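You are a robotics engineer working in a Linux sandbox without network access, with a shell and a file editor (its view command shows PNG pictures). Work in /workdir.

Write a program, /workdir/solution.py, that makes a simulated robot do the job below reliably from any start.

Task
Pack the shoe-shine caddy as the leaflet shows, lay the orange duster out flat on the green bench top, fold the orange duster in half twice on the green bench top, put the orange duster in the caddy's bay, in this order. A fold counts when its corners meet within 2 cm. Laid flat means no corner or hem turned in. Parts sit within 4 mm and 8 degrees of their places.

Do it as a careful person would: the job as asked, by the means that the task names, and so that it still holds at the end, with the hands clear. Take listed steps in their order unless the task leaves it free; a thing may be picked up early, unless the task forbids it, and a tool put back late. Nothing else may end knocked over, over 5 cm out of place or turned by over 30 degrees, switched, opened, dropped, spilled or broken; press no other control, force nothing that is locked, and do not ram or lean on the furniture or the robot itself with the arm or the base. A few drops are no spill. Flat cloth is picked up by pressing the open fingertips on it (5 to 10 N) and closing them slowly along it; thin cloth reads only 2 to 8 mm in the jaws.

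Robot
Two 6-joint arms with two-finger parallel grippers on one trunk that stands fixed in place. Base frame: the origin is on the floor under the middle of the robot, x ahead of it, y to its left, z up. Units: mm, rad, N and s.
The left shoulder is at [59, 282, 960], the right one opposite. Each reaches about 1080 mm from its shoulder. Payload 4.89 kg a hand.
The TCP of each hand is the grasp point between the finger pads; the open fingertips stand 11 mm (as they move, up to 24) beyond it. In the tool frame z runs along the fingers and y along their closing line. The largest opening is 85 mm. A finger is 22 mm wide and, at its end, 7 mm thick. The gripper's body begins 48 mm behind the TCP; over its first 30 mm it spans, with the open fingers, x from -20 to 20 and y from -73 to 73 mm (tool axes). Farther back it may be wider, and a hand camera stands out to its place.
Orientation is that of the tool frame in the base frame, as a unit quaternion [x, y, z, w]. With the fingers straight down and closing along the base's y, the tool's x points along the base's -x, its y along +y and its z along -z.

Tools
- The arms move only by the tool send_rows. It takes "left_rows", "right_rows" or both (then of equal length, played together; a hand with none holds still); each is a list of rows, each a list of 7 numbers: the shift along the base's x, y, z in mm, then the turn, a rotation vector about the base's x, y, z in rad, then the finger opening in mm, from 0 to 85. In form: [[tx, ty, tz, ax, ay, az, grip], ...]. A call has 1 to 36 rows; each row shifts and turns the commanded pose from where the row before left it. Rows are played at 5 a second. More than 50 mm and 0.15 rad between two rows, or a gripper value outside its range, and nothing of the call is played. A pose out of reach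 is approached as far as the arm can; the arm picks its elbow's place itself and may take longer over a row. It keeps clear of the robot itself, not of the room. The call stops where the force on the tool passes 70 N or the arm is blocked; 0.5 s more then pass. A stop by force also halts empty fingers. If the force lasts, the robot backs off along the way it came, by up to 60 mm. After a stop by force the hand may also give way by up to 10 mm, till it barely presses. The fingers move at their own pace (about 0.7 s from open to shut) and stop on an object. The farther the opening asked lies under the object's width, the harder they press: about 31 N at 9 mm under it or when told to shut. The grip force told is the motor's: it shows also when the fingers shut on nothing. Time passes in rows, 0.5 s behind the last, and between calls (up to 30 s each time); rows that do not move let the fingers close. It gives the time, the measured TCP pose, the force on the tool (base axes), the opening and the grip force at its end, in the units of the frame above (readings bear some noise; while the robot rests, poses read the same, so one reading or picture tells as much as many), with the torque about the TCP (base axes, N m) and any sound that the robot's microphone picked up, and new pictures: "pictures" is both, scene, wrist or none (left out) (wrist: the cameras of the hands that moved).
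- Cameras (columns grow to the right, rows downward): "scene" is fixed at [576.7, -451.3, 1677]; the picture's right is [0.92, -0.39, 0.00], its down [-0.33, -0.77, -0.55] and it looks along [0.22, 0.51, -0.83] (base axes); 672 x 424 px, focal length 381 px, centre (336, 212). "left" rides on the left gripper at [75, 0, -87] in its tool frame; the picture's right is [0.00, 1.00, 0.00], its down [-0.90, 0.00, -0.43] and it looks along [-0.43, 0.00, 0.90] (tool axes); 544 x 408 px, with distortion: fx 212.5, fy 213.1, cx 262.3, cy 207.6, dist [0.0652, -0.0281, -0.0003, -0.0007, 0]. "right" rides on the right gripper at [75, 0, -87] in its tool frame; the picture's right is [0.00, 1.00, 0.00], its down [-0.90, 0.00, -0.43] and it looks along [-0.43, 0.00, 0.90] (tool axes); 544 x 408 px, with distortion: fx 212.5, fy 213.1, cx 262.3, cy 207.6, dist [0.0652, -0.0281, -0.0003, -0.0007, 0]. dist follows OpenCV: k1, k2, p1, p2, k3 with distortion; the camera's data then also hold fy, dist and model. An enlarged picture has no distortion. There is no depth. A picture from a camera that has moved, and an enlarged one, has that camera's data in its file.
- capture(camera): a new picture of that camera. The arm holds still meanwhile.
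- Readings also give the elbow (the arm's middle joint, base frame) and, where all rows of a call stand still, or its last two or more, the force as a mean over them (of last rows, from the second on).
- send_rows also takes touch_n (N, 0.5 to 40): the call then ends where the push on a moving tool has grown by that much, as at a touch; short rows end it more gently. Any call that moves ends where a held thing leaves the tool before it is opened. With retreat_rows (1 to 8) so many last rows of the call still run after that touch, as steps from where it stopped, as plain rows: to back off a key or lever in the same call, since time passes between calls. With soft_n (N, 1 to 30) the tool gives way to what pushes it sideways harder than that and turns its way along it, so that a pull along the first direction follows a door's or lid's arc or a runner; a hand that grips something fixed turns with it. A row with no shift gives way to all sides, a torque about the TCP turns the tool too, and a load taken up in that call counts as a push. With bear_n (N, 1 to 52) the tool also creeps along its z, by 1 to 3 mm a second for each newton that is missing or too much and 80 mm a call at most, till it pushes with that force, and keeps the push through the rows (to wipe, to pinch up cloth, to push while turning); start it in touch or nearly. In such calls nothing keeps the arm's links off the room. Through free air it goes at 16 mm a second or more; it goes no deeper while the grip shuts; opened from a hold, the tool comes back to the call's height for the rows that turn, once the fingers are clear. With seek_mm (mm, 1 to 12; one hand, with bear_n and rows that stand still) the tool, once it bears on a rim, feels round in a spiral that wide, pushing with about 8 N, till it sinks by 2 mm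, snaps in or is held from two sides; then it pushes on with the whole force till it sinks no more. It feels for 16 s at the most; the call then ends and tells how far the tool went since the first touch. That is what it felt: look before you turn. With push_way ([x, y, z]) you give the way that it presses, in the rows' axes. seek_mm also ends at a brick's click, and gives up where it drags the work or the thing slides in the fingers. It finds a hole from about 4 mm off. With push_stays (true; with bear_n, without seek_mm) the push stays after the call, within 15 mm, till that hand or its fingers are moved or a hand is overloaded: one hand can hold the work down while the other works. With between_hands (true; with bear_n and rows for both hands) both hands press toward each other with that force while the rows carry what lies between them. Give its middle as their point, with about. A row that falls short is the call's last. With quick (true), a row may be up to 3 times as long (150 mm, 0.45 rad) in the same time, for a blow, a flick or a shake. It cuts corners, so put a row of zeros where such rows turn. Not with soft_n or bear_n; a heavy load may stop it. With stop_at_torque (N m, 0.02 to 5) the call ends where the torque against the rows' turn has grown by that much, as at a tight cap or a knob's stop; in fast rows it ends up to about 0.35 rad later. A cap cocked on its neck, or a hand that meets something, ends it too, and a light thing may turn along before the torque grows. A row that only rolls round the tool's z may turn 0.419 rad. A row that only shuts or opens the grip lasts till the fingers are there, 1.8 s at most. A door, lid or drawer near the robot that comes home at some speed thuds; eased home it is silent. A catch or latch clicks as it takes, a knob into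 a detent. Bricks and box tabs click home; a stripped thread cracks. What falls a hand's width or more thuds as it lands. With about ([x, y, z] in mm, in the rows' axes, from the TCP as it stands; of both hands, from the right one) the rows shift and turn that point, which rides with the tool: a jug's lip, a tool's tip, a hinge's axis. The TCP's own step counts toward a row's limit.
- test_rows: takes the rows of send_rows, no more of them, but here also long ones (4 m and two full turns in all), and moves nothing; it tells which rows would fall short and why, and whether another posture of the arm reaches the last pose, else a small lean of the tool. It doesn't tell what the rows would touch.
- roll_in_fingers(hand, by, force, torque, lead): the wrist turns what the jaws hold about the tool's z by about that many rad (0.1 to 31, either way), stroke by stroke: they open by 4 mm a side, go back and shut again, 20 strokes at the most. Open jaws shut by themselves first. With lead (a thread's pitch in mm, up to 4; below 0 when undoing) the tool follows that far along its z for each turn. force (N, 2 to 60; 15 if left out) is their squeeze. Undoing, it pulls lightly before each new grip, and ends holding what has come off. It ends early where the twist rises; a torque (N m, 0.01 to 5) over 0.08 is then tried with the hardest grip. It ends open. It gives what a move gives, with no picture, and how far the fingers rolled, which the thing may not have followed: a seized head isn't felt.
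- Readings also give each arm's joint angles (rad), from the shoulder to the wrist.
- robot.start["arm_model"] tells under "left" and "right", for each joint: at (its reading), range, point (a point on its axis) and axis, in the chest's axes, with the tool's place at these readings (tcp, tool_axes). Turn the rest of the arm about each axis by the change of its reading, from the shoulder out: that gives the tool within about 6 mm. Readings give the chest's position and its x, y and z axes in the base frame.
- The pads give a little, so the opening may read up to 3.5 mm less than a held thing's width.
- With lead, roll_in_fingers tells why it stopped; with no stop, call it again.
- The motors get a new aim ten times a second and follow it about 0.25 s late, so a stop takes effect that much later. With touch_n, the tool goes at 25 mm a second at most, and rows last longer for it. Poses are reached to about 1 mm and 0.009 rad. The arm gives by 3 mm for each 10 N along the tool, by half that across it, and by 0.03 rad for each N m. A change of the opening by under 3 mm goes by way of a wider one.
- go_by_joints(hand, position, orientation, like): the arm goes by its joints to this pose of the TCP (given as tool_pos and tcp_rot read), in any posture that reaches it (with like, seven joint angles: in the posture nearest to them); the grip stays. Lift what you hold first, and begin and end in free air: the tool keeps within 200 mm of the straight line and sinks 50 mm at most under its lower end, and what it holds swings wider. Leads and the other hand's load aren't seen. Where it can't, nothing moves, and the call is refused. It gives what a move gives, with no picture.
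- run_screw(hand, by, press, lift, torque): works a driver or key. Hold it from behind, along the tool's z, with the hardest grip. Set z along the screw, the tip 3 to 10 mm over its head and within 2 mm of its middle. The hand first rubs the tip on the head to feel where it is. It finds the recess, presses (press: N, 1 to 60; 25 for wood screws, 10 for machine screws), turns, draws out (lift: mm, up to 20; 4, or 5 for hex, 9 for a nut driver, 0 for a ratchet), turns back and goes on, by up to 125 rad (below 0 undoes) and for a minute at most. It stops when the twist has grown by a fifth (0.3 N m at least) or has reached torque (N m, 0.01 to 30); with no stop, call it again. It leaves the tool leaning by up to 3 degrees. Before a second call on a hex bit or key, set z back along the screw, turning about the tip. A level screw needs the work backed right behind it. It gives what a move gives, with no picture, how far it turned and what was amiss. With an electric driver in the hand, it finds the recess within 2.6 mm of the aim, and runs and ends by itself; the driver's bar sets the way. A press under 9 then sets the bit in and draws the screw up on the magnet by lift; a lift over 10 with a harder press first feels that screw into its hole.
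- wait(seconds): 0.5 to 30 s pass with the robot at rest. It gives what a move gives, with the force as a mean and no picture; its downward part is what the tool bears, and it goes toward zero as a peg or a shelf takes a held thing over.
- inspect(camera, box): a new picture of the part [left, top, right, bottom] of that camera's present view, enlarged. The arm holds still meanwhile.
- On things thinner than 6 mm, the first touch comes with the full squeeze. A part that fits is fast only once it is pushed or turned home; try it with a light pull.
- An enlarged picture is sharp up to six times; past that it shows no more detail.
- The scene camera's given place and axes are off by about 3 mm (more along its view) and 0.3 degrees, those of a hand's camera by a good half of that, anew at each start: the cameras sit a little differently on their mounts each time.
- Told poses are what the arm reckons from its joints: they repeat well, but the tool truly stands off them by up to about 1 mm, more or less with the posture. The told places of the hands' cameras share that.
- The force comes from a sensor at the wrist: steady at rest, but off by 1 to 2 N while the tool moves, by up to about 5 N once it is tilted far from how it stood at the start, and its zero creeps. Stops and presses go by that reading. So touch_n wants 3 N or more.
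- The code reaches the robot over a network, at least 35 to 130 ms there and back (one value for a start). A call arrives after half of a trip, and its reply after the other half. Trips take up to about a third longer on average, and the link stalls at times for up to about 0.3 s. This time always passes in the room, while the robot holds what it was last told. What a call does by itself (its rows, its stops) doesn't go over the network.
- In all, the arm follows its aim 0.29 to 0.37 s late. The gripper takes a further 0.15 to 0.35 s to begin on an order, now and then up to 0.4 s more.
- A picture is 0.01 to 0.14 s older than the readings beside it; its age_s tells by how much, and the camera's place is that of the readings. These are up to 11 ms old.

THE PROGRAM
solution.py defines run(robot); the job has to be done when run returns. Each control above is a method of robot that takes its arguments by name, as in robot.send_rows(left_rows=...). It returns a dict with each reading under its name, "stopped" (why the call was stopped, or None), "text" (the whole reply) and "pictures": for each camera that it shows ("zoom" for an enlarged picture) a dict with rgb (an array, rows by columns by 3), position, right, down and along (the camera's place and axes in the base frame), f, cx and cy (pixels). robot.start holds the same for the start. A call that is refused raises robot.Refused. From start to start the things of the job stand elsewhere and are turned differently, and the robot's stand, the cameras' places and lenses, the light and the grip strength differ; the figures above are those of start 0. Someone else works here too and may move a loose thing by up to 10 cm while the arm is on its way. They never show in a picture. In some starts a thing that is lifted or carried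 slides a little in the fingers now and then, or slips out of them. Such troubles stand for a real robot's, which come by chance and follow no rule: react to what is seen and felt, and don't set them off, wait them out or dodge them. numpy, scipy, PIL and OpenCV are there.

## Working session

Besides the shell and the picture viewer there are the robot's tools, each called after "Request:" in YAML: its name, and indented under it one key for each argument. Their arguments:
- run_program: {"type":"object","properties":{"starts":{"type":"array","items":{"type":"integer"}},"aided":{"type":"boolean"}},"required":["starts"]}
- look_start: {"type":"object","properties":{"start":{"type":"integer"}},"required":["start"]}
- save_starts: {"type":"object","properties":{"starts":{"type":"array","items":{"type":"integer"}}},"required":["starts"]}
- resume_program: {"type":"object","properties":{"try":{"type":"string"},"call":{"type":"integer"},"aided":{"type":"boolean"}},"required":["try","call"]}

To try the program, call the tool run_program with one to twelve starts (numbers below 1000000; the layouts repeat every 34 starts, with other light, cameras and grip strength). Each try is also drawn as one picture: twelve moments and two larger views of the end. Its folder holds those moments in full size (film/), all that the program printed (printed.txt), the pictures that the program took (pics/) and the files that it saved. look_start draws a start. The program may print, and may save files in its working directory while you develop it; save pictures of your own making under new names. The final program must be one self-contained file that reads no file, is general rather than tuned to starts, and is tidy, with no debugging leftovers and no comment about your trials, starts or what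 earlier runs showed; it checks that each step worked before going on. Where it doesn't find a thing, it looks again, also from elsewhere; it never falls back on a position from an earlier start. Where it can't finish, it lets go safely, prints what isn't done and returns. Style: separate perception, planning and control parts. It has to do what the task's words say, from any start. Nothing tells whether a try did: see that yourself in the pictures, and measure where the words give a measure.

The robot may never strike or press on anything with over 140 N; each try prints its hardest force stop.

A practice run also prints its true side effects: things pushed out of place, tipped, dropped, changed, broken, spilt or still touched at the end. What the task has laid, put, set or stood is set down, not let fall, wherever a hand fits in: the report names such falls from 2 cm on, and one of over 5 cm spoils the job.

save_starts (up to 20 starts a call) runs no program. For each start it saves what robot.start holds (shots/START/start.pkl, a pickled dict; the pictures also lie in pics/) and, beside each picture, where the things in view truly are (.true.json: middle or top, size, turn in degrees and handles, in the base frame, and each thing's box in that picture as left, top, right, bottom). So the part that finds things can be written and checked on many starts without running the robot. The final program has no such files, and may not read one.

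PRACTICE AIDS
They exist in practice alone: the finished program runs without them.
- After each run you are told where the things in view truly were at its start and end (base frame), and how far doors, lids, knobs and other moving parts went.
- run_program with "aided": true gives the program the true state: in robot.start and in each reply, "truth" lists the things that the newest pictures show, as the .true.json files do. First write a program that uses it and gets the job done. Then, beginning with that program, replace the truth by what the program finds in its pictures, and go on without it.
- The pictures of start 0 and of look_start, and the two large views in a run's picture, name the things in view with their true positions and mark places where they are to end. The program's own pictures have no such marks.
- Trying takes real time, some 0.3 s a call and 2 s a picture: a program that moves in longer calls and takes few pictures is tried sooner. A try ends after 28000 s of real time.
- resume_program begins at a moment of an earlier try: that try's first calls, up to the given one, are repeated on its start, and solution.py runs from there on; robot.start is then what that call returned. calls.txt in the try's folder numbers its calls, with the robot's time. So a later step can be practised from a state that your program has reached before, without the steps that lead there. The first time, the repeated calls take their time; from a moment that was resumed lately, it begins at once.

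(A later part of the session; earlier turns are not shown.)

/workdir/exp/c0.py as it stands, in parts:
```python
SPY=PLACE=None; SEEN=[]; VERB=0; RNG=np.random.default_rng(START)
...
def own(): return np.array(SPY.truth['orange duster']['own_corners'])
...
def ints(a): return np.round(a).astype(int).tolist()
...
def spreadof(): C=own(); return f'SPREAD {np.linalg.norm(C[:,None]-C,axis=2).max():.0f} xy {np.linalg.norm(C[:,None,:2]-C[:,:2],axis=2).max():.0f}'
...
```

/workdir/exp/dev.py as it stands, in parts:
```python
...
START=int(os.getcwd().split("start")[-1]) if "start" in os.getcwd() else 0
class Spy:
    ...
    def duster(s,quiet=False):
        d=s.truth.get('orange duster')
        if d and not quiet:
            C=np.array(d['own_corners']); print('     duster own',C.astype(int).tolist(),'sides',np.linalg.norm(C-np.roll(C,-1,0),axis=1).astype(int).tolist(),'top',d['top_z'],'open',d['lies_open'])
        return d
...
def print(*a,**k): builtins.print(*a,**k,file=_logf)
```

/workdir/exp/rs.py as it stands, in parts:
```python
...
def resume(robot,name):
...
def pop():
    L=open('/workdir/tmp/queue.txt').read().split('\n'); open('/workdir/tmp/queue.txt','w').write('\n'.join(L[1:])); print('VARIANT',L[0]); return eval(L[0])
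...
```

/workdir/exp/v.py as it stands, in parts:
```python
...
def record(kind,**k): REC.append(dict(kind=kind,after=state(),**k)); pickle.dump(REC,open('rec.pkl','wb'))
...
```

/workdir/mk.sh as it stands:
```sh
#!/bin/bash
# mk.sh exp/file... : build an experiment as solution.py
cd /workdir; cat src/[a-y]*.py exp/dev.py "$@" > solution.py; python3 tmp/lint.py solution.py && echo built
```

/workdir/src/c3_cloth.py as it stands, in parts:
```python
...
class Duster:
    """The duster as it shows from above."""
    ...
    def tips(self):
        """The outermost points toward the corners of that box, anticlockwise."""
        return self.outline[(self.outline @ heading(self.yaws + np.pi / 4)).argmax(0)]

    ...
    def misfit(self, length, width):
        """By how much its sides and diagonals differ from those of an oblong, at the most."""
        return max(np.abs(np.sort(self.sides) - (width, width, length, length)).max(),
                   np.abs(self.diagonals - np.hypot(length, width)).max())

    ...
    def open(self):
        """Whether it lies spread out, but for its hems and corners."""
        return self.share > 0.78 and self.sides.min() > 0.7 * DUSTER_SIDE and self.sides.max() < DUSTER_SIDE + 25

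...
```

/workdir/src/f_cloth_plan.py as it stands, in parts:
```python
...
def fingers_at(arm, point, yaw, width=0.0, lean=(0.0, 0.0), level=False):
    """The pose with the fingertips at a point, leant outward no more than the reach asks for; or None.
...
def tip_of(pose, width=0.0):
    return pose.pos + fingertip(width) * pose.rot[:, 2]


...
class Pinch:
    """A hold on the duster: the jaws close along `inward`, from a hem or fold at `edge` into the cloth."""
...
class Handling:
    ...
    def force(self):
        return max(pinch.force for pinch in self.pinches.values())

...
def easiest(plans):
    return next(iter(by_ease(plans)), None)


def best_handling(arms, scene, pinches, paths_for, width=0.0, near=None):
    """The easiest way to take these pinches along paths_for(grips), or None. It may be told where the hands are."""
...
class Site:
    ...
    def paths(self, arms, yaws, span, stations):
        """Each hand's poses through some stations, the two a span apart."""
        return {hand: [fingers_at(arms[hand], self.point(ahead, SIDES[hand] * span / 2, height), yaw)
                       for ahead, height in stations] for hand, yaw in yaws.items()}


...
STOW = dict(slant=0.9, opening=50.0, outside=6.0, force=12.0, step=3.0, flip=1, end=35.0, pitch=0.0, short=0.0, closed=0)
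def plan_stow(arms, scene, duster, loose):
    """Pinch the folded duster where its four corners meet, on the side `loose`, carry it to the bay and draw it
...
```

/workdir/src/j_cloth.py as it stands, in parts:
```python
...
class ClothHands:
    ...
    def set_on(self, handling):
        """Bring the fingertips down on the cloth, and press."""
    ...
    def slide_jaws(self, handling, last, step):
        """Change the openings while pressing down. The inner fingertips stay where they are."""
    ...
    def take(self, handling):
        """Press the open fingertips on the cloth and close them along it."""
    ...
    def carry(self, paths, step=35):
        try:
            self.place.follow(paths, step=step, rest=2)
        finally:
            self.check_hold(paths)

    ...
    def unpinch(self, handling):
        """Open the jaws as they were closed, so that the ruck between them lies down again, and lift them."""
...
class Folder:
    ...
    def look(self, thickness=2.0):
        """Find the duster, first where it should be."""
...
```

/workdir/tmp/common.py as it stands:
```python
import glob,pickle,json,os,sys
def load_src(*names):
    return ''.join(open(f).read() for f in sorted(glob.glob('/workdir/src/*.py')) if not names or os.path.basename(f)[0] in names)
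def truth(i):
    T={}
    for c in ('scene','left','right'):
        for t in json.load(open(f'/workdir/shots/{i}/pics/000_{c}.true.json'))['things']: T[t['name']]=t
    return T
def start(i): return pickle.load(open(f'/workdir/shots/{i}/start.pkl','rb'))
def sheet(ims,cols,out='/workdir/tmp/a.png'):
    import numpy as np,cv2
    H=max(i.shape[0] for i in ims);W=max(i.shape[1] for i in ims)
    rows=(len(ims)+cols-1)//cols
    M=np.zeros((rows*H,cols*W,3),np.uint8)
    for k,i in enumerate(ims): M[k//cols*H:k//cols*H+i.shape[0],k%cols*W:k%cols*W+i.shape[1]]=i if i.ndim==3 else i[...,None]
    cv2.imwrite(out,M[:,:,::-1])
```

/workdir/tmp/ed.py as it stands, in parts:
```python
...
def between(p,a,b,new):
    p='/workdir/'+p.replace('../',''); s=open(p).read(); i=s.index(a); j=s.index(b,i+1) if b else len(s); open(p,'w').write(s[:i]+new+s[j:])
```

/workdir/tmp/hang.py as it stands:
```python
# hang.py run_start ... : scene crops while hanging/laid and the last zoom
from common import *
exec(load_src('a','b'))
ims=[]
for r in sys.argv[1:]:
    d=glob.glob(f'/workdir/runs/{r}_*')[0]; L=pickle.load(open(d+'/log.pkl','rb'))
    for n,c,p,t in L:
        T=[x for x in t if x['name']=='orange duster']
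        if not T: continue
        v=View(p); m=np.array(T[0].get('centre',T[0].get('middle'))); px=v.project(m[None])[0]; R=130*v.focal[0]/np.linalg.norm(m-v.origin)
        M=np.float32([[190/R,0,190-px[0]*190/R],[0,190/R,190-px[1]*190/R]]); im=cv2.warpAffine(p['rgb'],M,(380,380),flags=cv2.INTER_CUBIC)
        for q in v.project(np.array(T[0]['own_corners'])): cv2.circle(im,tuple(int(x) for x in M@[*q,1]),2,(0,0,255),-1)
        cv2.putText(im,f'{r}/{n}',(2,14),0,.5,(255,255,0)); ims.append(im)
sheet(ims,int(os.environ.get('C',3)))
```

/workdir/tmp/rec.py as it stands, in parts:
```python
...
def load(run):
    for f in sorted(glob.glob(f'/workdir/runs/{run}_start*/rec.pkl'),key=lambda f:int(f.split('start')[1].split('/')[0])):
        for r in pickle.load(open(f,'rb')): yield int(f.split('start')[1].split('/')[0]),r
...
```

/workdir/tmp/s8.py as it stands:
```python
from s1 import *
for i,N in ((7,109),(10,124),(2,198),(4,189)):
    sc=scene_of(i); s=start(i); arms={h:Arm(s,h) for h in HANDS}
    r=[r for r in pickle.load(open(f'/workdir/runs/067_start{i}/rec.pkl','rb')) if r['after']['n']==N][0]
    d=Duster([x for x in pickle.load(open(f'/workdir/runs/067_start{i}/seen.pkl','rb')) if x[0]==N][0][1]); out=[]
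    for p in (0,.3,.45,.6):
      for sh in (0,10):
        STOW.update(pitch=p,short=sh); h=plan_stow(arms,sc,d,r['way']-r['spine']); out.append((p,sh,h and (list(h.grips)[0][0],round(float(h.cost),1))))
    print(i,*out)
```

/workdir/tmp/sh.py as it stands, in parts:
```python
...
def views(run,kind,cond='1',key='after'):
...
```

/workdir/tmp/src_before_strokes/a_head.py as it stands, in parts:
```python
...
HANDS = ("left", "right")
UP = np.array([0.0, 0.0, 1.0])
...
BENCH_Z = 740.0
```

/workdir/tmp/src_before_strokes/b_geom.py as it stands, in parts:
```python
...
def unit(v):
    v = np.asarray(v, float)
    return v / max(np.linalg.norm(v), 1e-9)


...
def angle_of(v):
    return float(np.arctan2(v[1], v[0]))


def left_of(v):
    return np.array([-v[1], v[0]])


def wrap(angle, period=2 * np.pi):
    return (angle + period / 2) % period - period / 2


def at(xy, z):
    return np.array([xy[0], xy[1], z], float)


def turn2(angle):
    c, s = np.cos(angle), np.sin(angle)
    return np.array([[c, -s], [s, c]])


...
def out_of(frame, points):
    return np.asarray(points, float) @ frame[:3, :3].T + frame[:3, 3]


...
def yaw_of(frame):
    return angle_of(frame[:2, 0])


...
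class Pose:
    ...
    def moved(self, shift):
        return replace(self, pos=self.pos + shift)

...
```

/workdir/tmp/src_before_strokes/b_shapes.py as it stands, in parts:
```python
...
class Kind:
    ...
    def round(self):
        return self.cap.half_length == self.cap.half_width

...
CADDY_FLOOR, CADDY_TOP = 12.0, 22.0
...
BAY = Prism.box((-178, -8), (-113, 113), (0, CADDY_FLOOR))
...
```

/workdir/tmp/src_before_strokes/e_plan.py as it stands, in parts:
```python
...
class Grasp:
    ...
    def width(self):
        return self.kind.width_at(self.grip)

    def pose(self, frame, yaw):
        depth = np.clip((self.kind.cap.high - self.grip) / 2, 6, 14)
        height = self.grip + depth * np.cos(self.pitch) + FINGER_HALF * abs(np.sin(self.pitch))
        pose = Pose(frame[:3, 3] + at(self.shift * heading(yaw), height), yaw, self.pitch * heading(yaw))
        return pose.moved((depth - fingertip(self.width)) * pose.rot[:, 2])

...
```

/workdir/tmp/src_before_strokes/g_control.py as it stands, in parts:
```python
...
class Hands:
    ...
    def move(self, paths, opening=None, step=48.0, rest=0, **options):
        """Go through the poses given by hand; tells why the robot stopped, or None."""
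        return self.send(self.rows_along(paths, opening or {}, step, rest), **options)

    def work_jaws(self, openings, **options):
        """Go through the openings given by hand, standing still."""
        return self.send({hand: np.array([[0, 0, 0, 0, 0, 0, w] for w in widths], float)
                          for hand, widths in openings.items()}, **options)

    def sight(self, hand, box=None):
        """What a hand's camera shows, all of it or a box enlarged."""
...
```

View /workdir/tmp/a.png

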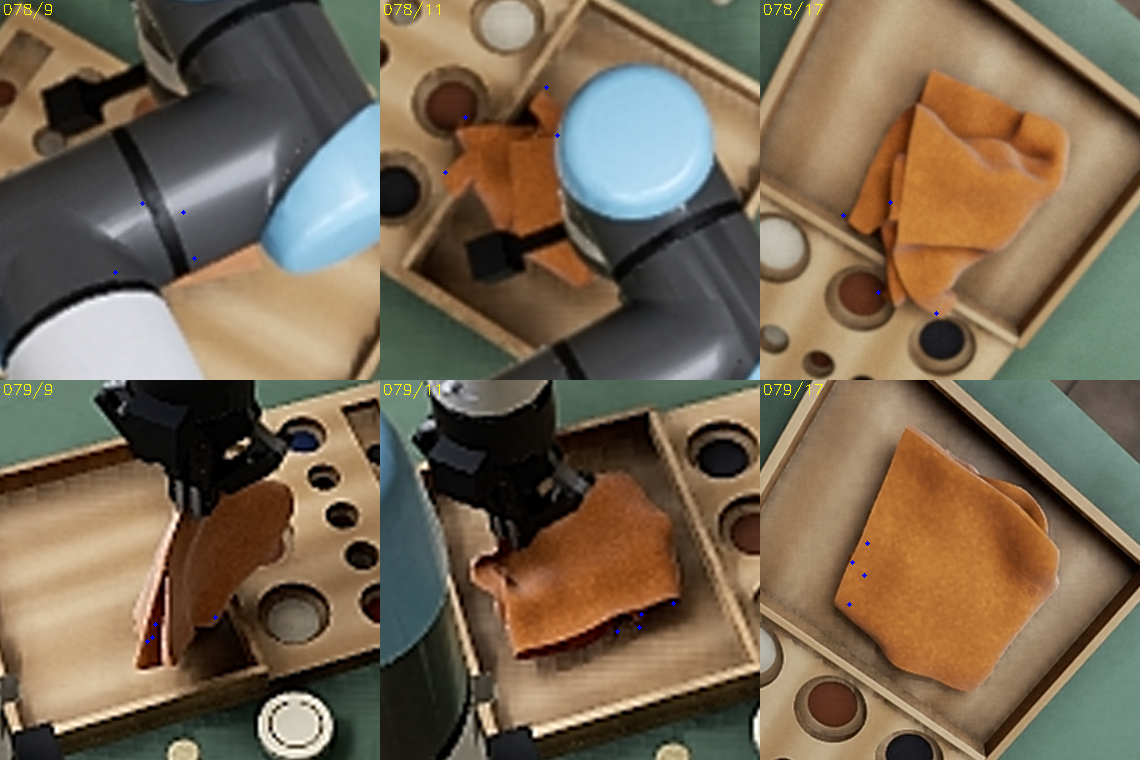

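```bash
cd /workdir/tmp; cat sh.py; cat > q1.py <<'E'
from sh import *
rows=[]
for run in ('066','067','068','069','070','071','072','073','076','077','078','079'):
  try:
    for s,r,n,v,z,d,C in views(run,['fold2','stow']):
        D=np.linalg.norm(C[:,None]-C,axis=2).max(); D2=np.linalg.norm(C[:,None,:2]-C[:,:2],axis=2).max()
        rect=sorted(cv2.minAreaRect(d.outline.astype(np.float32))[1])
        rows.append((D,f"{run}/{s}/{n} {r['kind']:5} 3D {D:3.0f} xy {D2:3.0f} share {d.share:.3f} sides {np.round(d.sides).astype(int)} diag {np.round(d.diagonals).astype(int)} rect {np.round(rect).astype(int)} misfit {d.misfit(135,135):.0f}"))
  except Exception as e: print(run,repr(e))
for _,l in sorted(rows): print(l)
E
python3 q1.py
```

```text
# sh.py cols w run kinds [filter]: picture and shadow map, turned so that `way` points up
from common import *
import rec
exec(load_src('a','b','c'))
def views(run,kind,cond='1',key='after'):
  cache={}
  for s,r in rec.load(run):
    if r['kind'] in kind and key in r and eval(cond):
        d=f'/workdir/runs/{run}_start{s}'
        if s not in cache: cache={s:({n:p for n,c,p,t in pickle.load(open(d+'/log.pkl','rb')) if c=='zoom'},{x[0]:x for x in pickle.load(open(d+'/seen.pkl','rb'))})}
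        L,S=cache[s]; n,o,t,m=S[r[key]['n']]; v=View(L[n]); g=Grid(o.min(0)-20,o.max(0)+20,1.0); z={'fold1':744,'fold2':748,'stow':760}.get(r['kind'],742); rgb=v.sample(v.rgb,g.points(z))
        mask=np.zeros(g.shape,np.uint8); cv2.fillPoly(mask,[np.round(g.cell(o))[:,::-1].astype(np.int32)],1)
        yield s,r,n,v,z,Duster(o,True,partial(g.read,thin_shadows(rgb,mask>0))),np.array(t['own_corners'])
if __name__=='__main__':
  cols,w,run,kind=int(sys.argv[1]),int(sys.argv[2]),sys.argv[3],sys.argv[4].split(','); ims=[]
  for s,r,n,v,z,d,C in views(run,kind,*sys.argv[5:]):
    way=r['way']; c=d.tips.mean(0); R=np.ptp(d.outline@left_of(way))/2+10; Q=np.ptp(d.outline@way)/2+10; k=2*R/w
    u,x=np.mgrid[Q:-Q:-k,R:-R:-k]; P=c+u[...,None]*way+x[...,None]*left_of(way)
    im=v.sample(v.rgb,np.dstack([P,0*u+z])).copy(); sh=np.clip(d.shadows(P)*1000,0,255).astype(np.uint8); sh=np.dstack([sh,sh,sh*(sh<100)]).astype(np.uint8)
    for q in C:
        y,x=(Q-(q[:2]-c)@way)/k,(R-(q[:2]-c)@left_of(way))/k
        cv2.circle(im,(int(x),int(y)),2,(0,0,255),-1); cv2.putText(im,f'{q[2]-z+5:.0f}',(int(x)+2,int(y)+12),0,.35,(255,255,255))
    cv2.putText(sh,f"{s}/{n} {r.get('width','')}",(2,len(sh)-4),0,.45,(0,255,255)); ims.append(np.vstack([im,sh]))
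  sheet(ims,cols)
067/16/178 fold2 3D   9 xy   6 share 0.254 sides [133 134 133 132] diag [187 189] rect [138 140] misfit 4
067/3/185 fold2 3D  13 xy   9 share 0.260 sides [132 132 133 136] diag [189 188] rect [140 142] misfit 3
067/10/124 fold2 3D  14 xy  13 share 0.258 sides [134 134 133 131] diag [189 187] rect [139 141] misfit 4
071/10/16 stow  3D  16 xy  16 share 0.238 sides [130 126 131 121] diag [177 183] rect [133 144] misfit 14
067/16/161 fold2 3D  17 xy  10 share 0.253 sides [133 135 134 131] diag [186 190] rect [138 140] misfit 5
067/10/138 stow  3D  17 xy  13 share 0.215 sides [135 116 138  82] diag [179 155] rect [131 138] misfit 53
067/4/189 fold2 3D  17 xy  15 share 0.256 sides [131 133 134 134] diag [189 187] rect [140 140] misfit 4
067/7/109 fold2 3D  17 xy  15 share 0.258 sides [136 134 134 129] diag [187 190] rect [139 141] misfit 6
067/10/108 fold2 3D  19 xy  19 share 0.260 sides [135 134 133 131] diag [189 188] rect [139 142] misfit 4
069/10/17 stow  3D  20 xy  16 share 0.198 sides [128 112 132 102] diag [165 171] rect [123 138] misfit 33
067/4/173 fold2 3D  20 xy  19 share 0.255 sides [132 134 133 133] diag [190 187] rect [139 141] misfit 4
066/3/79 fold2 3D  21 xy  16 share 0.260 sides [136 135 133 132] diag [190 188] rect [138 143] misfit 3
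066/6/207 fold2 3D  22 xy  15 share 0.261 sides [134 134 133 134] diag [187 190] rect [140 142] misfit 3
067/16/192 stow  3D  22 xy  21 share 0.213 sides [132 128 119 106] diag [172 170] rect [131 135] misfit 29
067/14/162 fold2 3D  24 xy  21 share 0.266 sides [134 137 131 135] diag [191 188] rect [141 145] misfit 4
066/14/104 fold2 3D  25 xy  24 share 0.263 sides [139 136 134 132] diag [190 192] rect [141 142] misfit 4
067/2/198 fold2 3D  26 xy  26 share 0.269 sides [146 132 140 125] diag [192 193] rect [139 152] misfit 11
070/7/16 stow  3D  27 xy  24 share 0.221 sides [120 113 121 135] diag [176 170] rect [129 140] misfit 22
066/10/98 fold2 3D  28 xy  28 share 0.260 sides [138 135 134 131] diag [190 191] rect [139 144] misfit 4
067/4/203 stow  3D  28 xy  28 share 0.127 sides [120  79 120 102] diag [149 151] rect [105 134] misfit 56
066/7/98 fold2 3D  28 xy  20 share 0.257 sides [135 137 134 131] diag [190 190] rect [139 142] misfit 4
067/3/199 stow  3D  29 xy  20 share 0.149 sides [147 127 120  49] diag [128 179] rect [127 135] misfit 86
067/16/201 stow  3D  30 xy  27 share 0.244 sides [130 130 132 125] diag [177 188] rect [133 143] misfit 14
067/7/123 stow  3D  30 xy  28 share 0.212 sides [136 121 110 103] diag [162 169] rect [132 138] misfit 32
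067/2/212 stow  3D  35 xy  35 share 0.199 sides [ 97 145  89 122] diag [154 170] rect [125 148] misfit 46
067/7/131 stow  3D  35 xy  35 share 0.208 sides [134 126 120 105] diag [160 182] rect [132 137] misfit 31
067/14/122 fold2 3D  35 xy  27 share 0.261 sides [131 135 134 132] diag [190 187] rect [142 142] misfit 4
077/10/15 stow  3D  36 xy  36 share 0.240 sides [120 102 125 132] diag [158 178] rect [135 147] misfit 33
077/10/17 stow  3D  36 xy  36 share 0.239 sides [119 102 125 131] diag [157 178] rect [135 147] misfit 34
077/10/18 stow  3D  36 xy  36 share 0.240 sides [120  99 128 132] diag [158 179] rect [135 147] misfit 36
067/2/155 fold2 3D  38 xy  38 share 0.266 sides [135 136 134 134] diag [191 189] rect [140 150] misfit 2
067/9/236 fold2 3D  39 xy  30 share 0.261 sides [129 135 134 135] diag [188 189] rect [141 142] misfit 6
079/10/17 stow  3D  44 xy  44 share 0.217 sides [111 122 119 114] diag [176 152] rect [132 142] misfit 39
068/7/17 stow  3D  49 xy  48 share 0.218 sides [124 131 119 103] diag [173 162] rect [128 148] misfit 32
076/7/16 stow  3D  49 xy  49 share 0.241 sides [139 134  91 126] diag [175 168] rect [141 153] misfit 44
076/7/18 stow  3D  49 xy  49 share 0.241 sides [138 135  92 126] diag [175 169] rect [140 154] misfit 43
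076/7/19 stow  3D  49 xy  49 share 0.241 sides [138 134  95 122] diag [175 168] rect [140 153] misfit 40
073/10/17 stow  3D  60 xy  54 share 0.182 sides [ 84 101 135 139] diag [170 144] rect [137 147] misfit 51
066/2/109 fold2 3D  75 xy  72 share 0.263 sides [135 136 134 135] diag [192 190] rect [140 143] misfit 1
066/1/156 fold2 3D  89 xy  89 share 0.255 sides [135 135 131 132] diag [189 188] rect [139 141] misfit 4
078/7/17 stow  3D  93 xy  93 share 0.178 sides [ 97 114  84 131] diag [157 147] rect [116 136] misfit 51
067/3/148 fold2 3D  98 xy  94 share 0.259 sides [134 135 134 134] diag [190 190] rect [140 141] misfit 1
072/7/17 stow  3D 191 xy 190 share 0.164 sides [119 132  58 138] diag [186 124] rect [133 140] misfit 77
067/14/176 stow  3D 194 xy 194 share 0.122 sides [ 99  83 113 105] diag [164 113] rect [114 121] misfit 78
```

```bash
cd /workdir; cat > exp/x1.py <<'E'
def experiment(robot):
    V=pop(); STOW.update(V)
    F=resume(robot,f'067_start{START}'); N={7:109,10:124,16:178,3:185,4:189,14:162,2:198}[START]
    r=[r for r in pickle.load(open(f'/workdir/runs/067_start{START}/rec.pkl','rb')) if r['after']['n']==N][0]
    way,spine=r['way'],r['spine']; o=[x for x in pickle.load(open(f'/workdir/runs/067_start{START}/seen.pkl','rb')) if x[0]==N][0][1]
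    order=np.argsort(r['after']['C'][:,2]); d=Duster(o); CUR['w']=0; H=F.hands
    hd=plan_stow(F.arms,F.scene,d,way-spine); (h,p),=hd.pinches.items(); C=F.cloth; T=[np.eye(2)]
    def show(tag,look=False):
        if look: F.look(8)
        else: SPY.capture(camera='scene'); T[0]=turn2(H.pose(h).yaw-hd.grips[h].yaw)
        P=own()[order]; P=P-(P[0] if look else tip_of(H.pose(h)))
        print(tag,spreadof(),*ints(np.c_[P[:,:2]@T[0]@way,P[:,:2]@T[0]@spine,P[:,2]]),f'w{H.width(h)}')
    P=r['after']['C'][order]; P=P-P[0]; print('before',order,*ints(np.c_[P[:,:2]@way,P[:,:2]@spine,P[:,2]]))
    C.take(hd); show('pinched')
    if V.get('inplace'):
        base=H.pose(h); C.carry({h:[base.moved(at(8*p.inward,35))]},step=15); show('lifted')
        C.unpinch(hd); F.expected=d.middle; show('DOWN',True); record('fold2',way=way,corner=V); return
    C.carry({h:hd.paths[h][:6]},step=25); show('hang')
    C.carry({h:hd.paths[h][6:]},step=25); show('laid')
    C.unpinch(hd)
    F.expected=out_of(F.scene.caddy,at(BAY.middle,0))[:2]
    show('STOWED',True); record('stow',way=T[0]@way,corner=V)
E
printf "dict(inplace=1)\ndict(inplace=1)\n" > tmp/queue.txt; ./mk.sh exp/c0.py exp/v.py exp/rs.py exp/x1.py
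```

```text
built
```

Request:
resume_program:
  try: "067_start7"
  call: 109
  aided: true

```text
start 7: the program ran to its end; ended at 274 s after 15 calls; force stops 0; side effects: none; picture: runs/080_start7/film.png
truly, at the start (base frame, mm): black wax tin middle [837.0, -463.0, 753.0], turned -159.0 degrees; brown wax tin middle [562.0, -348.0, 753.0], turned -112.0 degrees; cream wax tin middle [734.0, -258.0, 753.0], turned 116.0 degrees; black dauber middle [832.0, -368.0, 768.0], turned 126.0 degrees; brown dauber middle [544.0, -481.0, 768.0], turned -160.0 degrees; cream dauber middle [617.0, -239.0, 768.0], turned 125.0 degrees; blue cream pot middle [700.0, -456.0, 763.0], turned 93.0 degrees; red cream pot middle [538.0, -425.0, 763.0], turned 82.0 degrees; black buffing brush middle [820.0, -282.0, 758.0], turned -72.0 degrees; brown buffing brush middle [895.0, -339.0, 758.0], turned -90.0 degrees; orange duster middle [666.0, 179.0, 759.0], its own corners [[754.0, 207.0, 745.0], [728.0, 145.0, 742.0], [691.0, 134.0, 754.0], [583.0, 270.0, 750.0]], 30% lying open; green bench top top [830.0, 50.0, 740.0], turned -90.0 degrees; caddy's bay top [602.0, -60.0, 752.0], turned -90.0 degrees; shoe-shine caddy middle [695.0, -60.0, 758.0], turned -90.0 degrees
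truly, at the end (base frame, mm): black wax tin middle [837.0, -463.0, 753.0], turned -159.0 degrees; brown wax tin middle [562.0, -348.0, 753.0], turned -112.0 degrees; cream wax tin middle [734.0, -258.0, 753.0], turned 116.0 degrees; black dauber middle [832.0, -368.0, 768.0], turned 126.0 degrees; brown dauber middle [544.0, -481.0, 768.0], turned -160.0 degrees; cream dauber middle [617.0, -239.0, 768.0], turned 125.0 degrees; blue cream pot middle [700.0, -456.0, 763.0], turned 93.0 degrees; red cream pot middle [538.0, -425.0, 763.0], turned 82.0 degrees; black buffing brush middle [820.0, -282.0, 758.0], turned -72.0 degrees; brown buffing brush middle [895.0, -339.0, 758.0], turned -90.0 degrees; orange duster middle [655.0, 418.0, 745.0], its own corners [[637.0, 504.0, 748.0], [645.0, 492.0, 746.0], [625.0, 496.0, 756.0], [636.0, 500.0, 746.0]], 27% lying open; green bench top top [830.0, 50.0, 740.0], turned -90.0 degrees; caddy's bay top [602.0, -60.0, 752.0], turned -90.0 degrees
```

Request:
resume_program:
  try: "067_start10"
  call: 124
  aided: true

```text
start 10: the program ran to its end; ended at 289 s after 14 calls; force stops 0; side effects: none; picture: runs/081_start10/film.png
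truly, at the start (base frame, mm): black wax tin middle [805.0, -442.0, 753.0], turned 154.0 degrees; brown wax tin middle [693.0, -393.0, 753.0], turned 144.0 degrees; cream wax tin middle [698.0, -171.0, 753.0], turned 87.0 degrees; black dauber middle [673.0, -299.0, 768.0], turned 36.0 degrees; brown dauber middle [613.0, -183.0, 768.0], turned 88.0 degrees; cream dauber middle [884.0, -366.0, 768.0], turned 140.0 degrees; blue cream pot middle [558.0, -225.0, 763.0], turned -58.0 degrees; red cream pot middle [620.0, -315.0, 763.0], turned -85.0 degrees; black buffing brush middle [796.0, -203.0, 758.0], turned -148.0 degrees; brown buffing brush middle [771.0, -303.0, 758.0], turned -15.0 degrees; orange duster middle [632.0, 310.0, 759.0], its own corners [[712.0, 373.0, 754.0], [700.0, 288.0, 753.0], [634.0, 184.0, 744.0], [522.0, 362.0, 748.0]], 34% lying open; green bench top top [830.0, 100.0, 740.0], turned -90.0 degrees; caddy's bay top [602.0, -10.0, 752.0], turned -90.0 degrees; shoe-shine caddy middle [695.0, -10.0, 758.0], turned -90.0 degrees
truly, at the end (base frame, mm): black wax tin middle [805.0, -442.0, 753.0], turned 154.0 degrees; brown wax tin middle [693.0, -393.0, 753.0], turned 144.0 degrees; cream wax tin middle [698.0, -171.0, 753.0], turned 87.0 degrees; black dauber middle [673.0, -299.0, 768.0], turned 36.0 degrees; brown dauber middle [613.0, -183.0, 768.0], turned 88.0 degrees; cream dauber middle [884.0, -366.0, 768.0], turned 140.0 degrees; blue cream pot middle [558.0, -225.0, 763.0], turned -58.0 degrees; red cream pot middle [620.0, -315.0, 763.0], turned -85.0 degrees; black buffing brush middle [796.0, -203.0, 758.0], turned -148.0 degrees; brown buffing brush middle [771.0, -303.0, 758.0], turned -15.0 degrees; orange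 duster middle [665.0, 471.0, 744.0], its own corners [[646.0, 552.0, 741.0], [643.0, 547.0, 748.0], [644.0, 557.0, 748.0], [643.0, 555.0, 746.0]], 27% lying open; green bench top top [830.0, 100.0, 740.0], turned -90.0 degrees; caddy's bay top [602.0, -10.0, 752.0], turned -90.0 degrees
```

```bash
cd /workdir; cat runs/080*/dev.txt runs/081*/dev.txt; cd tmp; C=3 python3 hang.py 080 081
```

```text
VARIANT dict(inplace=1)
before [3 0 1 2] [0, 0, 0] [3, 2, 1] [4, 6, 2] [-10, 0, 11]
[7] pinched l:3 w4.3 g34
pinched SPREAD 25 xy 18 [0, -3, 2] [2, -1, 9] [3, 2, 5] [-7, -13, 23] w4.3
lifted SPREAD 25 xy 18 [0, -3, 2] [2, -1, 9] [3, 2, 5] [-7, -13, 23] w4.0
[15] seen 0.26/0.27 [132, 137, 133, 126, 185, 188] top 761.0 
DOWN SPREAD 23 xy 20 [0, 0, 0] [4, -1, 2] [-2, 12, 0] [-9, -7, 10] w85.1
real 59.224332094192505
VARIANT dict(inplace=1)
before [0 3 1 2] [0, 0, 0] [-6, -1, 2] [-11, 2, 3] [2, 6, 8]
[6] pinched l:3 w4.5 g23
pinched SPREAD 19 xy 5 [2, 0, 2] [0, -4, 12] [0, -5, 15] [2, 0, 21] w4.5
lifted SPREAD 19 xy 6 [3, 0, 2] [0, -3, 12] [0, -5, 15] [3, 0, 21] w4.5
[14] seen 0.26/0.27 [134, 133, 131, 132, 186, 189] top 760.0 
DOWN SPREAD 10 xy 10 [0, 0, 0] [1, -4, 5] [-6, 0, 7] [3, -4, 7] w85.1
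real 39.179824352264404
```

View /workdir/tmp/a.png

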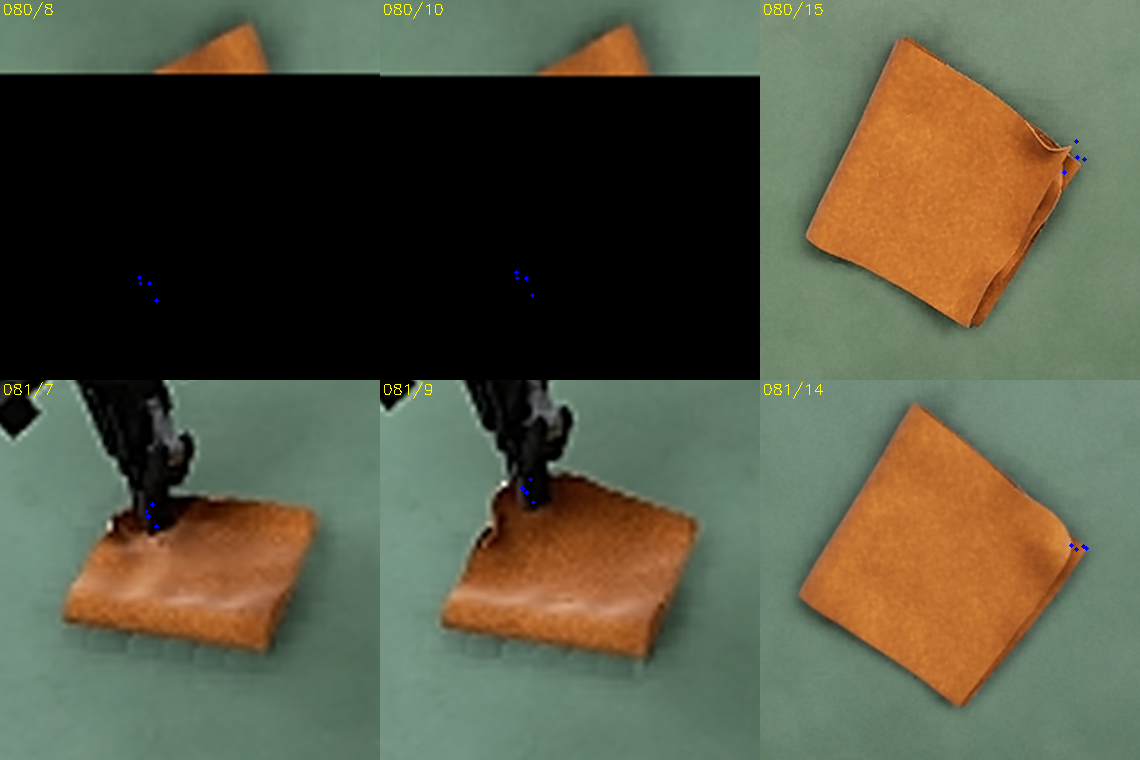

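```bash
cd /workdir/tmp; python3 - <<'E'
from ed import *
between('src/f_cloth_plan.py','STOW = dict(',None,'''STOW = dict(slant=0.9, opening=50.0, outside=6.0, force=12.0, step=3.0, end=35.0, pitch=0.0)


def plan_stow(arms, scene, duster, loose):
    """Pinch the folded duster where its four corners meet, on the side `loose`, carry it to the bay and draw it
    out there, square to the walls; or None."""
    middle = duster.tips.mean(0)
    tip = duster.tips[(duster.tips @ loose).argmax()]
    pinch = Pinch(tip, unit(middle - tip), STOW["opening"], STOW["outside"], STOW["force"], step=STOW["step"])
    held = tip + pinch.taken * pinch.inward
    hanging = ((duster.outline - held) @ pinch.inward).max()

    def handling(hand, turn, pitch):
        back = turn2(turn) @ pinch.inward
        end = out_of(scene.caddy, at(BAY.middle, 0))[:2] + (held - middle) @ pinch.inward * back
        draw = [at(end + STOW["slant"] * min(height - STOW["end"], hanging) * back, BENCH_Z + CADDY_FLOOR + height)
                for height in (hanging + 75, hanging + 9, hanging / 2, STOW["end"])]
        lift = [at(held + ahead * pinch.inward, BENCH_Z + z)
                for ahead, z in ((5, 30), (0.3 * hanging, hanging), (0.3 * hanging, hanging + 90))]
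        stations = list(zip([*lift, (lift[-1] + draw[0]) / 2, *draw], (0, 0, 0, 0.5, 1, 1, 1, 1), (0.1, 1, 1, 1, 1, 1, 0.5, 0.1)))
        return best_handling(arms, scene, {hand: pinch}, lambda grips: {
            hand: [fingers_at(arms[hand], point, grips[hand].yaw + share * turn, lean=-pitch * steep * turn2(share * turn) @ pinch.inward)
                   for point, share, steep in stations]})

    turns = wrap(yaw_of(scene.caddy) + np.arange(4) * np.pi / 2 - angle_of(duster.tips[1] - duster.tips[0]))
    return easiest(handling(hand, turn, STOW["pitch"]) for hand in HANDS for turn in turns)
''')
E
sed -i 's/for p in (0,.3,.45,.6):/for p in (0,.5,.8,1.1):/; s/for sh in (0,10):/for sh in (0,):/' s8.py; python3 s8.py; cd ..; printf "dict(pitch=.8)\ndict(pitch=.8)\n" > tmp/queue.txt; ./mk.sh exp/c0.py exp/v.py exp/rs.py exp/x1.py
```

```text
7 (0, 0, ('l', 0.0)) (0.5, 0, ('l', 0.3)) (0.8, 0, ('l', 0.7)) (1.1, 0, ('l', 1.2))
10 (0, 0, ('l', 0.0)) (0.5, 0, ('l', 0.3)) (0.8, 0, ('l', 0.7)) (1.1, 0, ('l', 1.2))
2 (0, 0, ('l', 0.0)) (0.5, 0, ('l', 0.3)) (0.8, 0, ('l', 0.7)) (1.1, 0, ('l', 1.2))
4 (0, 0, ('l', 0.0)) (0.5, 0, ('l', 0.3)) (0.8, 0, ('l', 0.7)) (1.1, 0, ('l', 1.2))
built
```

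Request:
resume_program:
  try: "067_start7"
  call: 109
  aided: true

```text
start 7: the program ran to its end; ended at 284 s after 18 calls; force stops 0; side effects: none; picture: runs/082_start7/film.png
truly, at the start (base frame, mm): black wax tin middle [837.0, -463.0, 753.0], turned -159.0 degrees; brown wax tin middle [562.0, -348.0, 753.0], turned -112.0 degrees; cream wax tin middle [734.0, -258.0, 753.0], turned 116.0 degrees; black dauber middle [832.0, -368.0, 768.0], turned 126.0 degrees; brown dauber middle [544.0, -481.0, 768.0], turned -160.0 degrees; cream dauber middle [617.0, -239.0, 768.0], turned 125.0 degrees; blue cream pot middle [700.0, -456.0, 763.0], turned 93.0 degrees; red cream pot middle [538.0, -425.0, 763.0], turned 82.0 degrees; black buffing brush middle [820.0, -282.0, 758.0], turned -72.0 degrees; brown buffing brush middle [895.0, -339.0, 758.0], turned -90.0 degrees; orange duster middle [666.0, 179.0, 759.0], its own corners [[754.0, 207.0, 745.0], [728.0, 145.0, 742.0], [691.0, 134.0, 754.0], [583.0, 270.0, 750.0]], 30% lying open; green bench top top [830.0, 50.0, 740.0], turned -90.0 degrees; caddy's bay top [602.0, -60.0, 752.0], turned -90.0 degrees; shoe-shine caddy middle [695.0, -60.0, 758.0], turned -90.0 degrees
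truly, at the end (base frame, mm): black wax tin middle [837.0, -463.0, 753.0], turned -159.0 degrees; brown wax tin middle [562.0, -348.0, 753.0], turned -112.0 degrees; cream wax tin middle [734.0, -258.0, 753.0], turned 116.0 degrees; black dauber middle [832.0, -368.0, 768.0], turned 126.0 degrees; cream dauber middle [617.0, -239.0, 768.0], turned 125.0 degrees; blue cream pot middle [700.0, -456.0, 763.0], turned 93.0 degrees; red cream pot middle [538.0, -425.0, 763.0], turned 82.0 degrees; black buffing brush middle [820.0, -282.0, 758.0], turned -72.0 degrees; brown buffing brush middle [895.0, -339.0, 758.0], turned -90.0 degrees; orange duster middle [608.0, -62.0, 760.0], its own corners [[665.0, -129.0, 755.0], [652.0, -115.0, 757.0], [671.0, -111.0, 762.0], [660.0, -122.0, 753.0]], 26% lying open; green bench top top [830.0, 50.0, 740.0], turned -90.0 degrees; caddy's bay top [602.0, -60.0, 752.0], turned -90.0 degrees; shoe-shine caddy middle [695.0, -60.0, 758.0], turned -90.0 degrees
```

Request:
resume_program:
  try: "067_start10"
  call: 124
  aided: true

```text
start 10: the program ran to its end; ended at 305 s after 18 calls; force stops 0; side effects: none; picture: runs/083_start10/film.png
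truly, at the start (base frame, mm): black wax tin middle [805.0, -442.0, 753.0], turned 154.0 degrees; brown wax tin middle [693.0, -393.0, 753.0], turned 144.0 degrees; cream wax tin middle [698.0, -171.0, 753.0], turned 87.0 degrees; black dauber middle [673.0, -299.0, 768.0], turned 36.0 degrees; brown dauber middle [613.0, -183.0, 768.0], turned 88.0 degrees; cream dauber middle [884.0, -366.0, 768.0], turned 140.0 degrees; blue cream pot middle [558.0, -225.0, 763.0], turned -58.0 degrees; red cream pot middle [620.0, -315.0, 763.0], turned -85.0 degrees; black buffing brush middle [796.0, -203.0, 758.0], turned -148.0 degrees; brown buffing brush middle [771.0, -303.0, 758.0], turned -15.0 degrees; orange duster middle [632.0, 310.0, 759.0], its own corners [[712.0, 373.0, 754.0], [700.0, 288.0, 753.0], [634.0, 184.0, 744.0], [522.0, 362.0, 748.0]], 34% lying open; green bench top top [830.0, 100.0, 740.0], turned -90.0 degrees; caddy's bay top [602.0, -10.0, 752.0], turned -90.0 degrees; shoe-shine caddy middle [695.0, -10.0, 758.0], turned -90.0 degrees
truly, at the end (base frame, mm): black wax tin middle [805.0, -442.0, 753.0], turned 154.0 degrees; brown wax tin middle [693.0, -393.0, 753.0], turned 144.0 degrees; cream wax tin middle [698.0, -171.0, 753.0], turned 87.0 degrees; black dauber middle [673.0, -299.0, 768.0], turned 36.0 degrees; brown dauber middle [613.0, -183.0, 768.0], turned 88.0 degrees; cream dauber middle [884.0, -366.0, 768.0], turned 140.0 degrees; blue cream pot middle [558.0, -225.0, 763.0], turned -58.0 degrees; red cream pot middle [620.0, -315.0, 763.0], turned -85.0 degrees; black buffing brush middle [796.0, -203.0, 758.0], turned -148.0 degrees; brown buffing brush middle [771.0, -303.0, 758.0], turned -15.0 degrees; orange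 duster middle [596.0, -18.0, 759.0], its own corners [[650.0, -86.0, 753.0], [670.0, -63.0, 756.0], [668.0, -74.0, 758.0], [663.0, -68.0, 756.0]], 27% lying open; green bench top top [830.0, 100.0, 740.0], turned -90.0 degrees; caddy's bay top [602.0, -10.0, 752.0], turned -90.0 degrees; shoe-shine caddy middle [695.0, -10.0, 758.0], turned -90.0 degrees
```

```bash
cd /workdir; cat runs/082*/dev.txt runs/083*/dev.txt; cd tmp; C=4 python3 hang.py 082 083
```

```text
VARIANT dict(pitch=.8)
before [3 0 1 2] [0, 0, 0] [3, 2, 1] [4, 6, 2] [-10, 0, 11]
[6] pinched l:3 w4.0 g43
pinched SPREAD 24 xy 19 [-1, -3, 3] [3, -1, 12] [3, 2, 7] [-9, -13, 22] w4.0
hang SPREAD 24 xy 23 [-2, 0, 3] [-3, 7, 9] [-1, 5, 5] [-22, -4, 13] w4.0
laid SPREAD 24 xy 22 [0, -1, 4] [3, 2, 12] [2, 2, 8] [-14, -13, 20] w4.0
[18] seen 0.24/0.26 [135, 124, 119, 138, 184, 180] top 778.0 
STOWED SPREAD 20 xy 19 [0, 0, 0] [7, -5, 2] [-7, 8, 4] [-11, -11, 9] w85.1
real 76.10770320892334
VARIANT dict(pitch=.8)
before [0 3 1 2] [0, 0, 0] [-6, -1, 2] [-11, 2, 3] [2, 6, 8]
[6] pinched l:3 w3.5 g25
pinched SPREAD 33 xy 11 [3, 1, 0] [1, -4, 12] [-2, -9, 31] [1, -3, 20] w3.5
hang SPREAD 35 xy 28 [3, 1, 1] [-7, 7, 10] [-23, 8, 22] [-12, 8, 14] w3.5
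laid SPREAD 79 xy 50 [40, -13, -29] [0, 0, 13] [-10, -7, 32] [-3, -2, 21] w3.2
[18] seen 0.25/0.27 [136, 130, 138, 127, 190, 186] top 774.0 
STOWED SPREAD 31 xy 30 [0, 0, 0] [-18, -13, 3] [-24, -20, 3] [-12, -18, 5] w85.1
real 65.98404908180237
```

View /workdir/tmp/a.png

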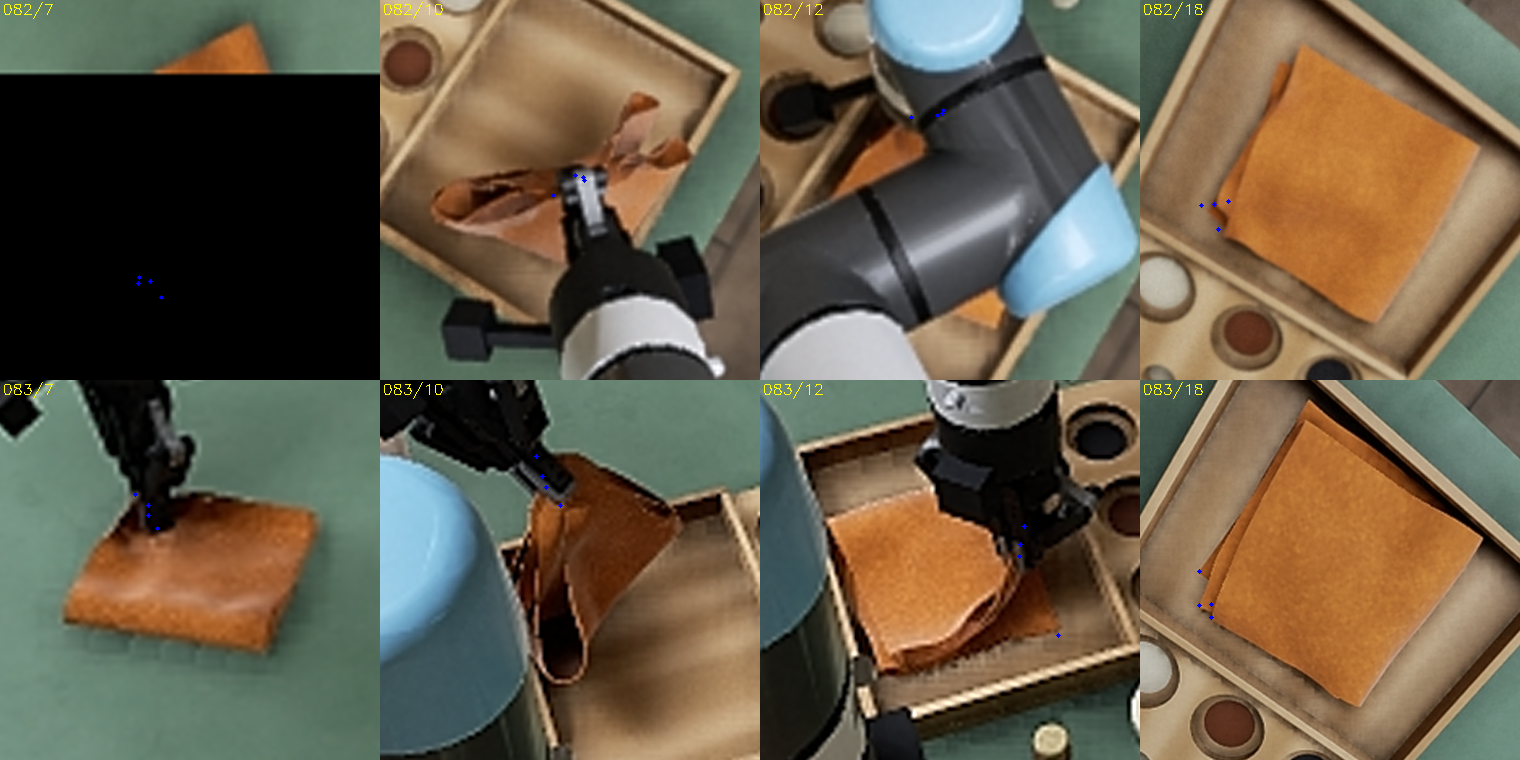

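```bash
cd /workdir; cat > exp/x2.py <<'E'
def experiment(robot):
    V=pop(); STOW.update(V)
    F=resume(robot,f'067_start{START}'); N={7:109,10:124,16:178,3:185,4:189,14:162,2:198}[START]
    r=[r for r in pickle.load(open(f'/workdir/runs/067_start{START}/rec.pkl','rb')) if r['after']['n']==N][0]
    way,spine=r['way'],r['spine']; o=[x for x in pickle.load(open(f'/workdir/runs/067_start{START}/seen.pkl','rb')) if x[0]==N][0][1]
    order=np.argsort(r['after']['C'][:,2]); d=Duster(o); CUR['w']=0; H=F.hands
    hd=plan_stow(F.arms,F.scene,d,way-spine); (h,p),=hd.pinches.items(); C=F.cloth
    def show(tag):
        H.sight(h,(202,170,322,260)); P=own()[order]-at(p.edge,740)
        print(tag,*ints(np.c_[P[:,:2]@p.inward,P[:,:2]@left_of(p.inward),P[:,2]]),f'w{H.width(h)}',H.force(h),H.reading[h+'_ft_torque'],'tip z',round(tip_of(H.pose(h),H.width(h))[2]-740,1))
    C.set_on(hd); show('set')
    ws=np.linspace(p.opening,9,4)
    for a,b in zip(ws,ws[1:]):
        C.slide_jaws(replace(hd,pinches={h:replace(p,opening=a)}),b,3.3); show(f'{b:.0f}')
    H.work_jaws({h:[0]}); show('shut'); H.move({h:[H.pose(h).moved(30*UP)]},step=15); show('lifted')
E
cat > tmp/zoom.py <<'E'
from common import *
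ims=[]
for r in sys.argv[1:]:
    d=glob.glob(f'/workdir/runs/{r}_*')[0]; L=pickle.load(open(d+'/log.pkl','rb'))
    for n,c,p,t in L:
        if c=='zoom': im=cv2.resize(p['rgb'],(480,360)); cv2.putText(im,f'{r}/{n}',(2,14),0,.5,(255,255,0)); ims.append(im)
sheet(ims,int(os.environ.get('C',3)))
E
printf "dict()\n" > tmp/queue.txt; ./mk.sh exp/c0.py exp/v.py exp/rs.py exp/x1.py exp/x2.py
```

```text
DUPLICATE {'experiment'}
built
```

Request:
resume_program:
  try: "067_start10"
  call: 124
  aided: true

```text
start 10: the program ran to its end; ended at 284 s after 15 calls; force stops 0; side effects: shine cloth is still touched; picture: runs/084_start10/film.png
truly, at the start (base frame, mm): black wax tin middle [805.0, -442.0, 753.0], turned 154.0 degrees; brown wax tin middle [693.0, -393.0, 753.0], turned 144.0 degrees; cream wax tin middle [698.0, -171.0, 753.0], turned 87.0 degrees; black dauber middle [673.0, -299.0, 768.0], turned 36.0 degrees; brown dauber middle [613.0, -183.0, 768.0], turned 88.0 degrees; cream dauber middle [884.0, -366.0, 768.0], turned 140.0 degrees; blue cream pot middle [558.0, -225.0, 763.0], turned -58.0 degrees; red cream pot middle [620.0, -315.0, 763.0], turned -85.0 degrees; black buffing brush middle [796.0, -203.0, 758.0], turned -148.0 degrees; brown buffing brush middle [771.0, -303.0, 758.0], turned -15.0 degrees; orange duster middle [632.0, 310.0, 759.0], its own corners [[712.0, 373.0, 754.0], [700.0, 288.0, 753.0], [634.0, 184.0, 744.0], [522.0, 362.0, 748.0]], 34% lying open; green bench top top [830.0, 100.0, 740.0], turned -90.0 degrees; caddy's bay top [602.0, -10.0, 752.0], turned -90.0 degrees; shoe-shine caddy middle [695.0, -10.0, 758.0], turned -90.0 degrees
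truly, at the end (base frame, mm): black wax tin middle [805.0, -442.0, 753.0], turned 154.0 degrees; brown wax tin middle [693.0, -393.0, 753.0], turned 144.0 degrees; cream wax tin middle [698.0, -171.0, 753.0], turned 87.0 degrees; black dauber middle [673.0, -299.0, 768.0], turned 36.0 degrees; brown dauber middle [613.0, -183.0, 768.0], turned 88.0 degrees; cream dauber middle [884.0, -366.0, 768.0], turned 140.0 degrees; blue cream pot middle [558.0, -225.0, 763.0], turned -58.0 degrees; red cream pot middle [620.0, -315.0, 763.0], turned -85.0 degrees; black buffing brush middle [796.0, -203.0, 758.0], turned -148.0 degrees; brown buffing brush middle [771.0, -303.0, 758.0], turned -15.0 degrees; orange duster middle [664.0, 472.0, 748.0], its own corners [[653.0, 519.0, 768.0], [645.0, 517.0, 776.0], [651.0, 519.0, 787.0], [648.0, 518.0, 777.0]], 25% lying open; green bench top top [830.0, 100.0, 740.0], turned -90.0 degrees; caddy's bay top [602.0, -10.0, 752.0], turned -90.0 degrees
```

```bash
cd /workdir; cat runs/084*/dev.txt; cd tmp; C=3 python3 zoom.py 084
```

```text
VARIANT dict()
set [-2, 2, 1] [0, -3, 4] [6, -5, 5] [0, 7, 8] w51.2 [-0.2 -1.1  9.7] [-0.15, 0.07, -0.07] tip z 1.5
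36 [10, 2, 1] [10, -1, 5] [10, -5, 5] [10, 6, 8] w35.8 [-0.2 -0.3 11.2] [-0.23, -0.04, -0.03] tip z 1.9
23 [25, 2, 3] [24, -2, 12] [23, -5, 9] [27, 4, 21] w22.4 [ 0.5  2.2 12.5] [-0.19, 0.04, -0.02] tip z 2.5
9 [37, 2, 4] [38, -3, 13] [37, -5, 11] [40, 0, 22] w8.3 [-0.8  3.1 13.1] [-0.13, 0.04, -0.05] tip z 3.4
shut [40, 3, 3] [39, -3, 13] [40, -5, 11] [39, 2, 22] w3.8 [-0.9  0.  13.4] [-0.06, 0.04, -0.04] tip z 3.6
lifted [39, 2, 28] [39, -3, 37] [39, -7, 36] [39, 0, 46] w3.5 [ 0.1  0.2 -0.3] [-0.04, 0.04, -0.04] tip z 27.7
real 34.09353995323181Traceback (most recent call last):
  File "/workdir/tmp/zoom.py", line 6, in <module>
    if c=='zoom': im=cv2.resize(p['rgb'],(480,360)); cv2.putText(im,f'{r}/{n}',(2,14),0,.5,(255,255,0)); ims.append(im)
                     ^^^
NameError: name 'cv2' is not defined
```

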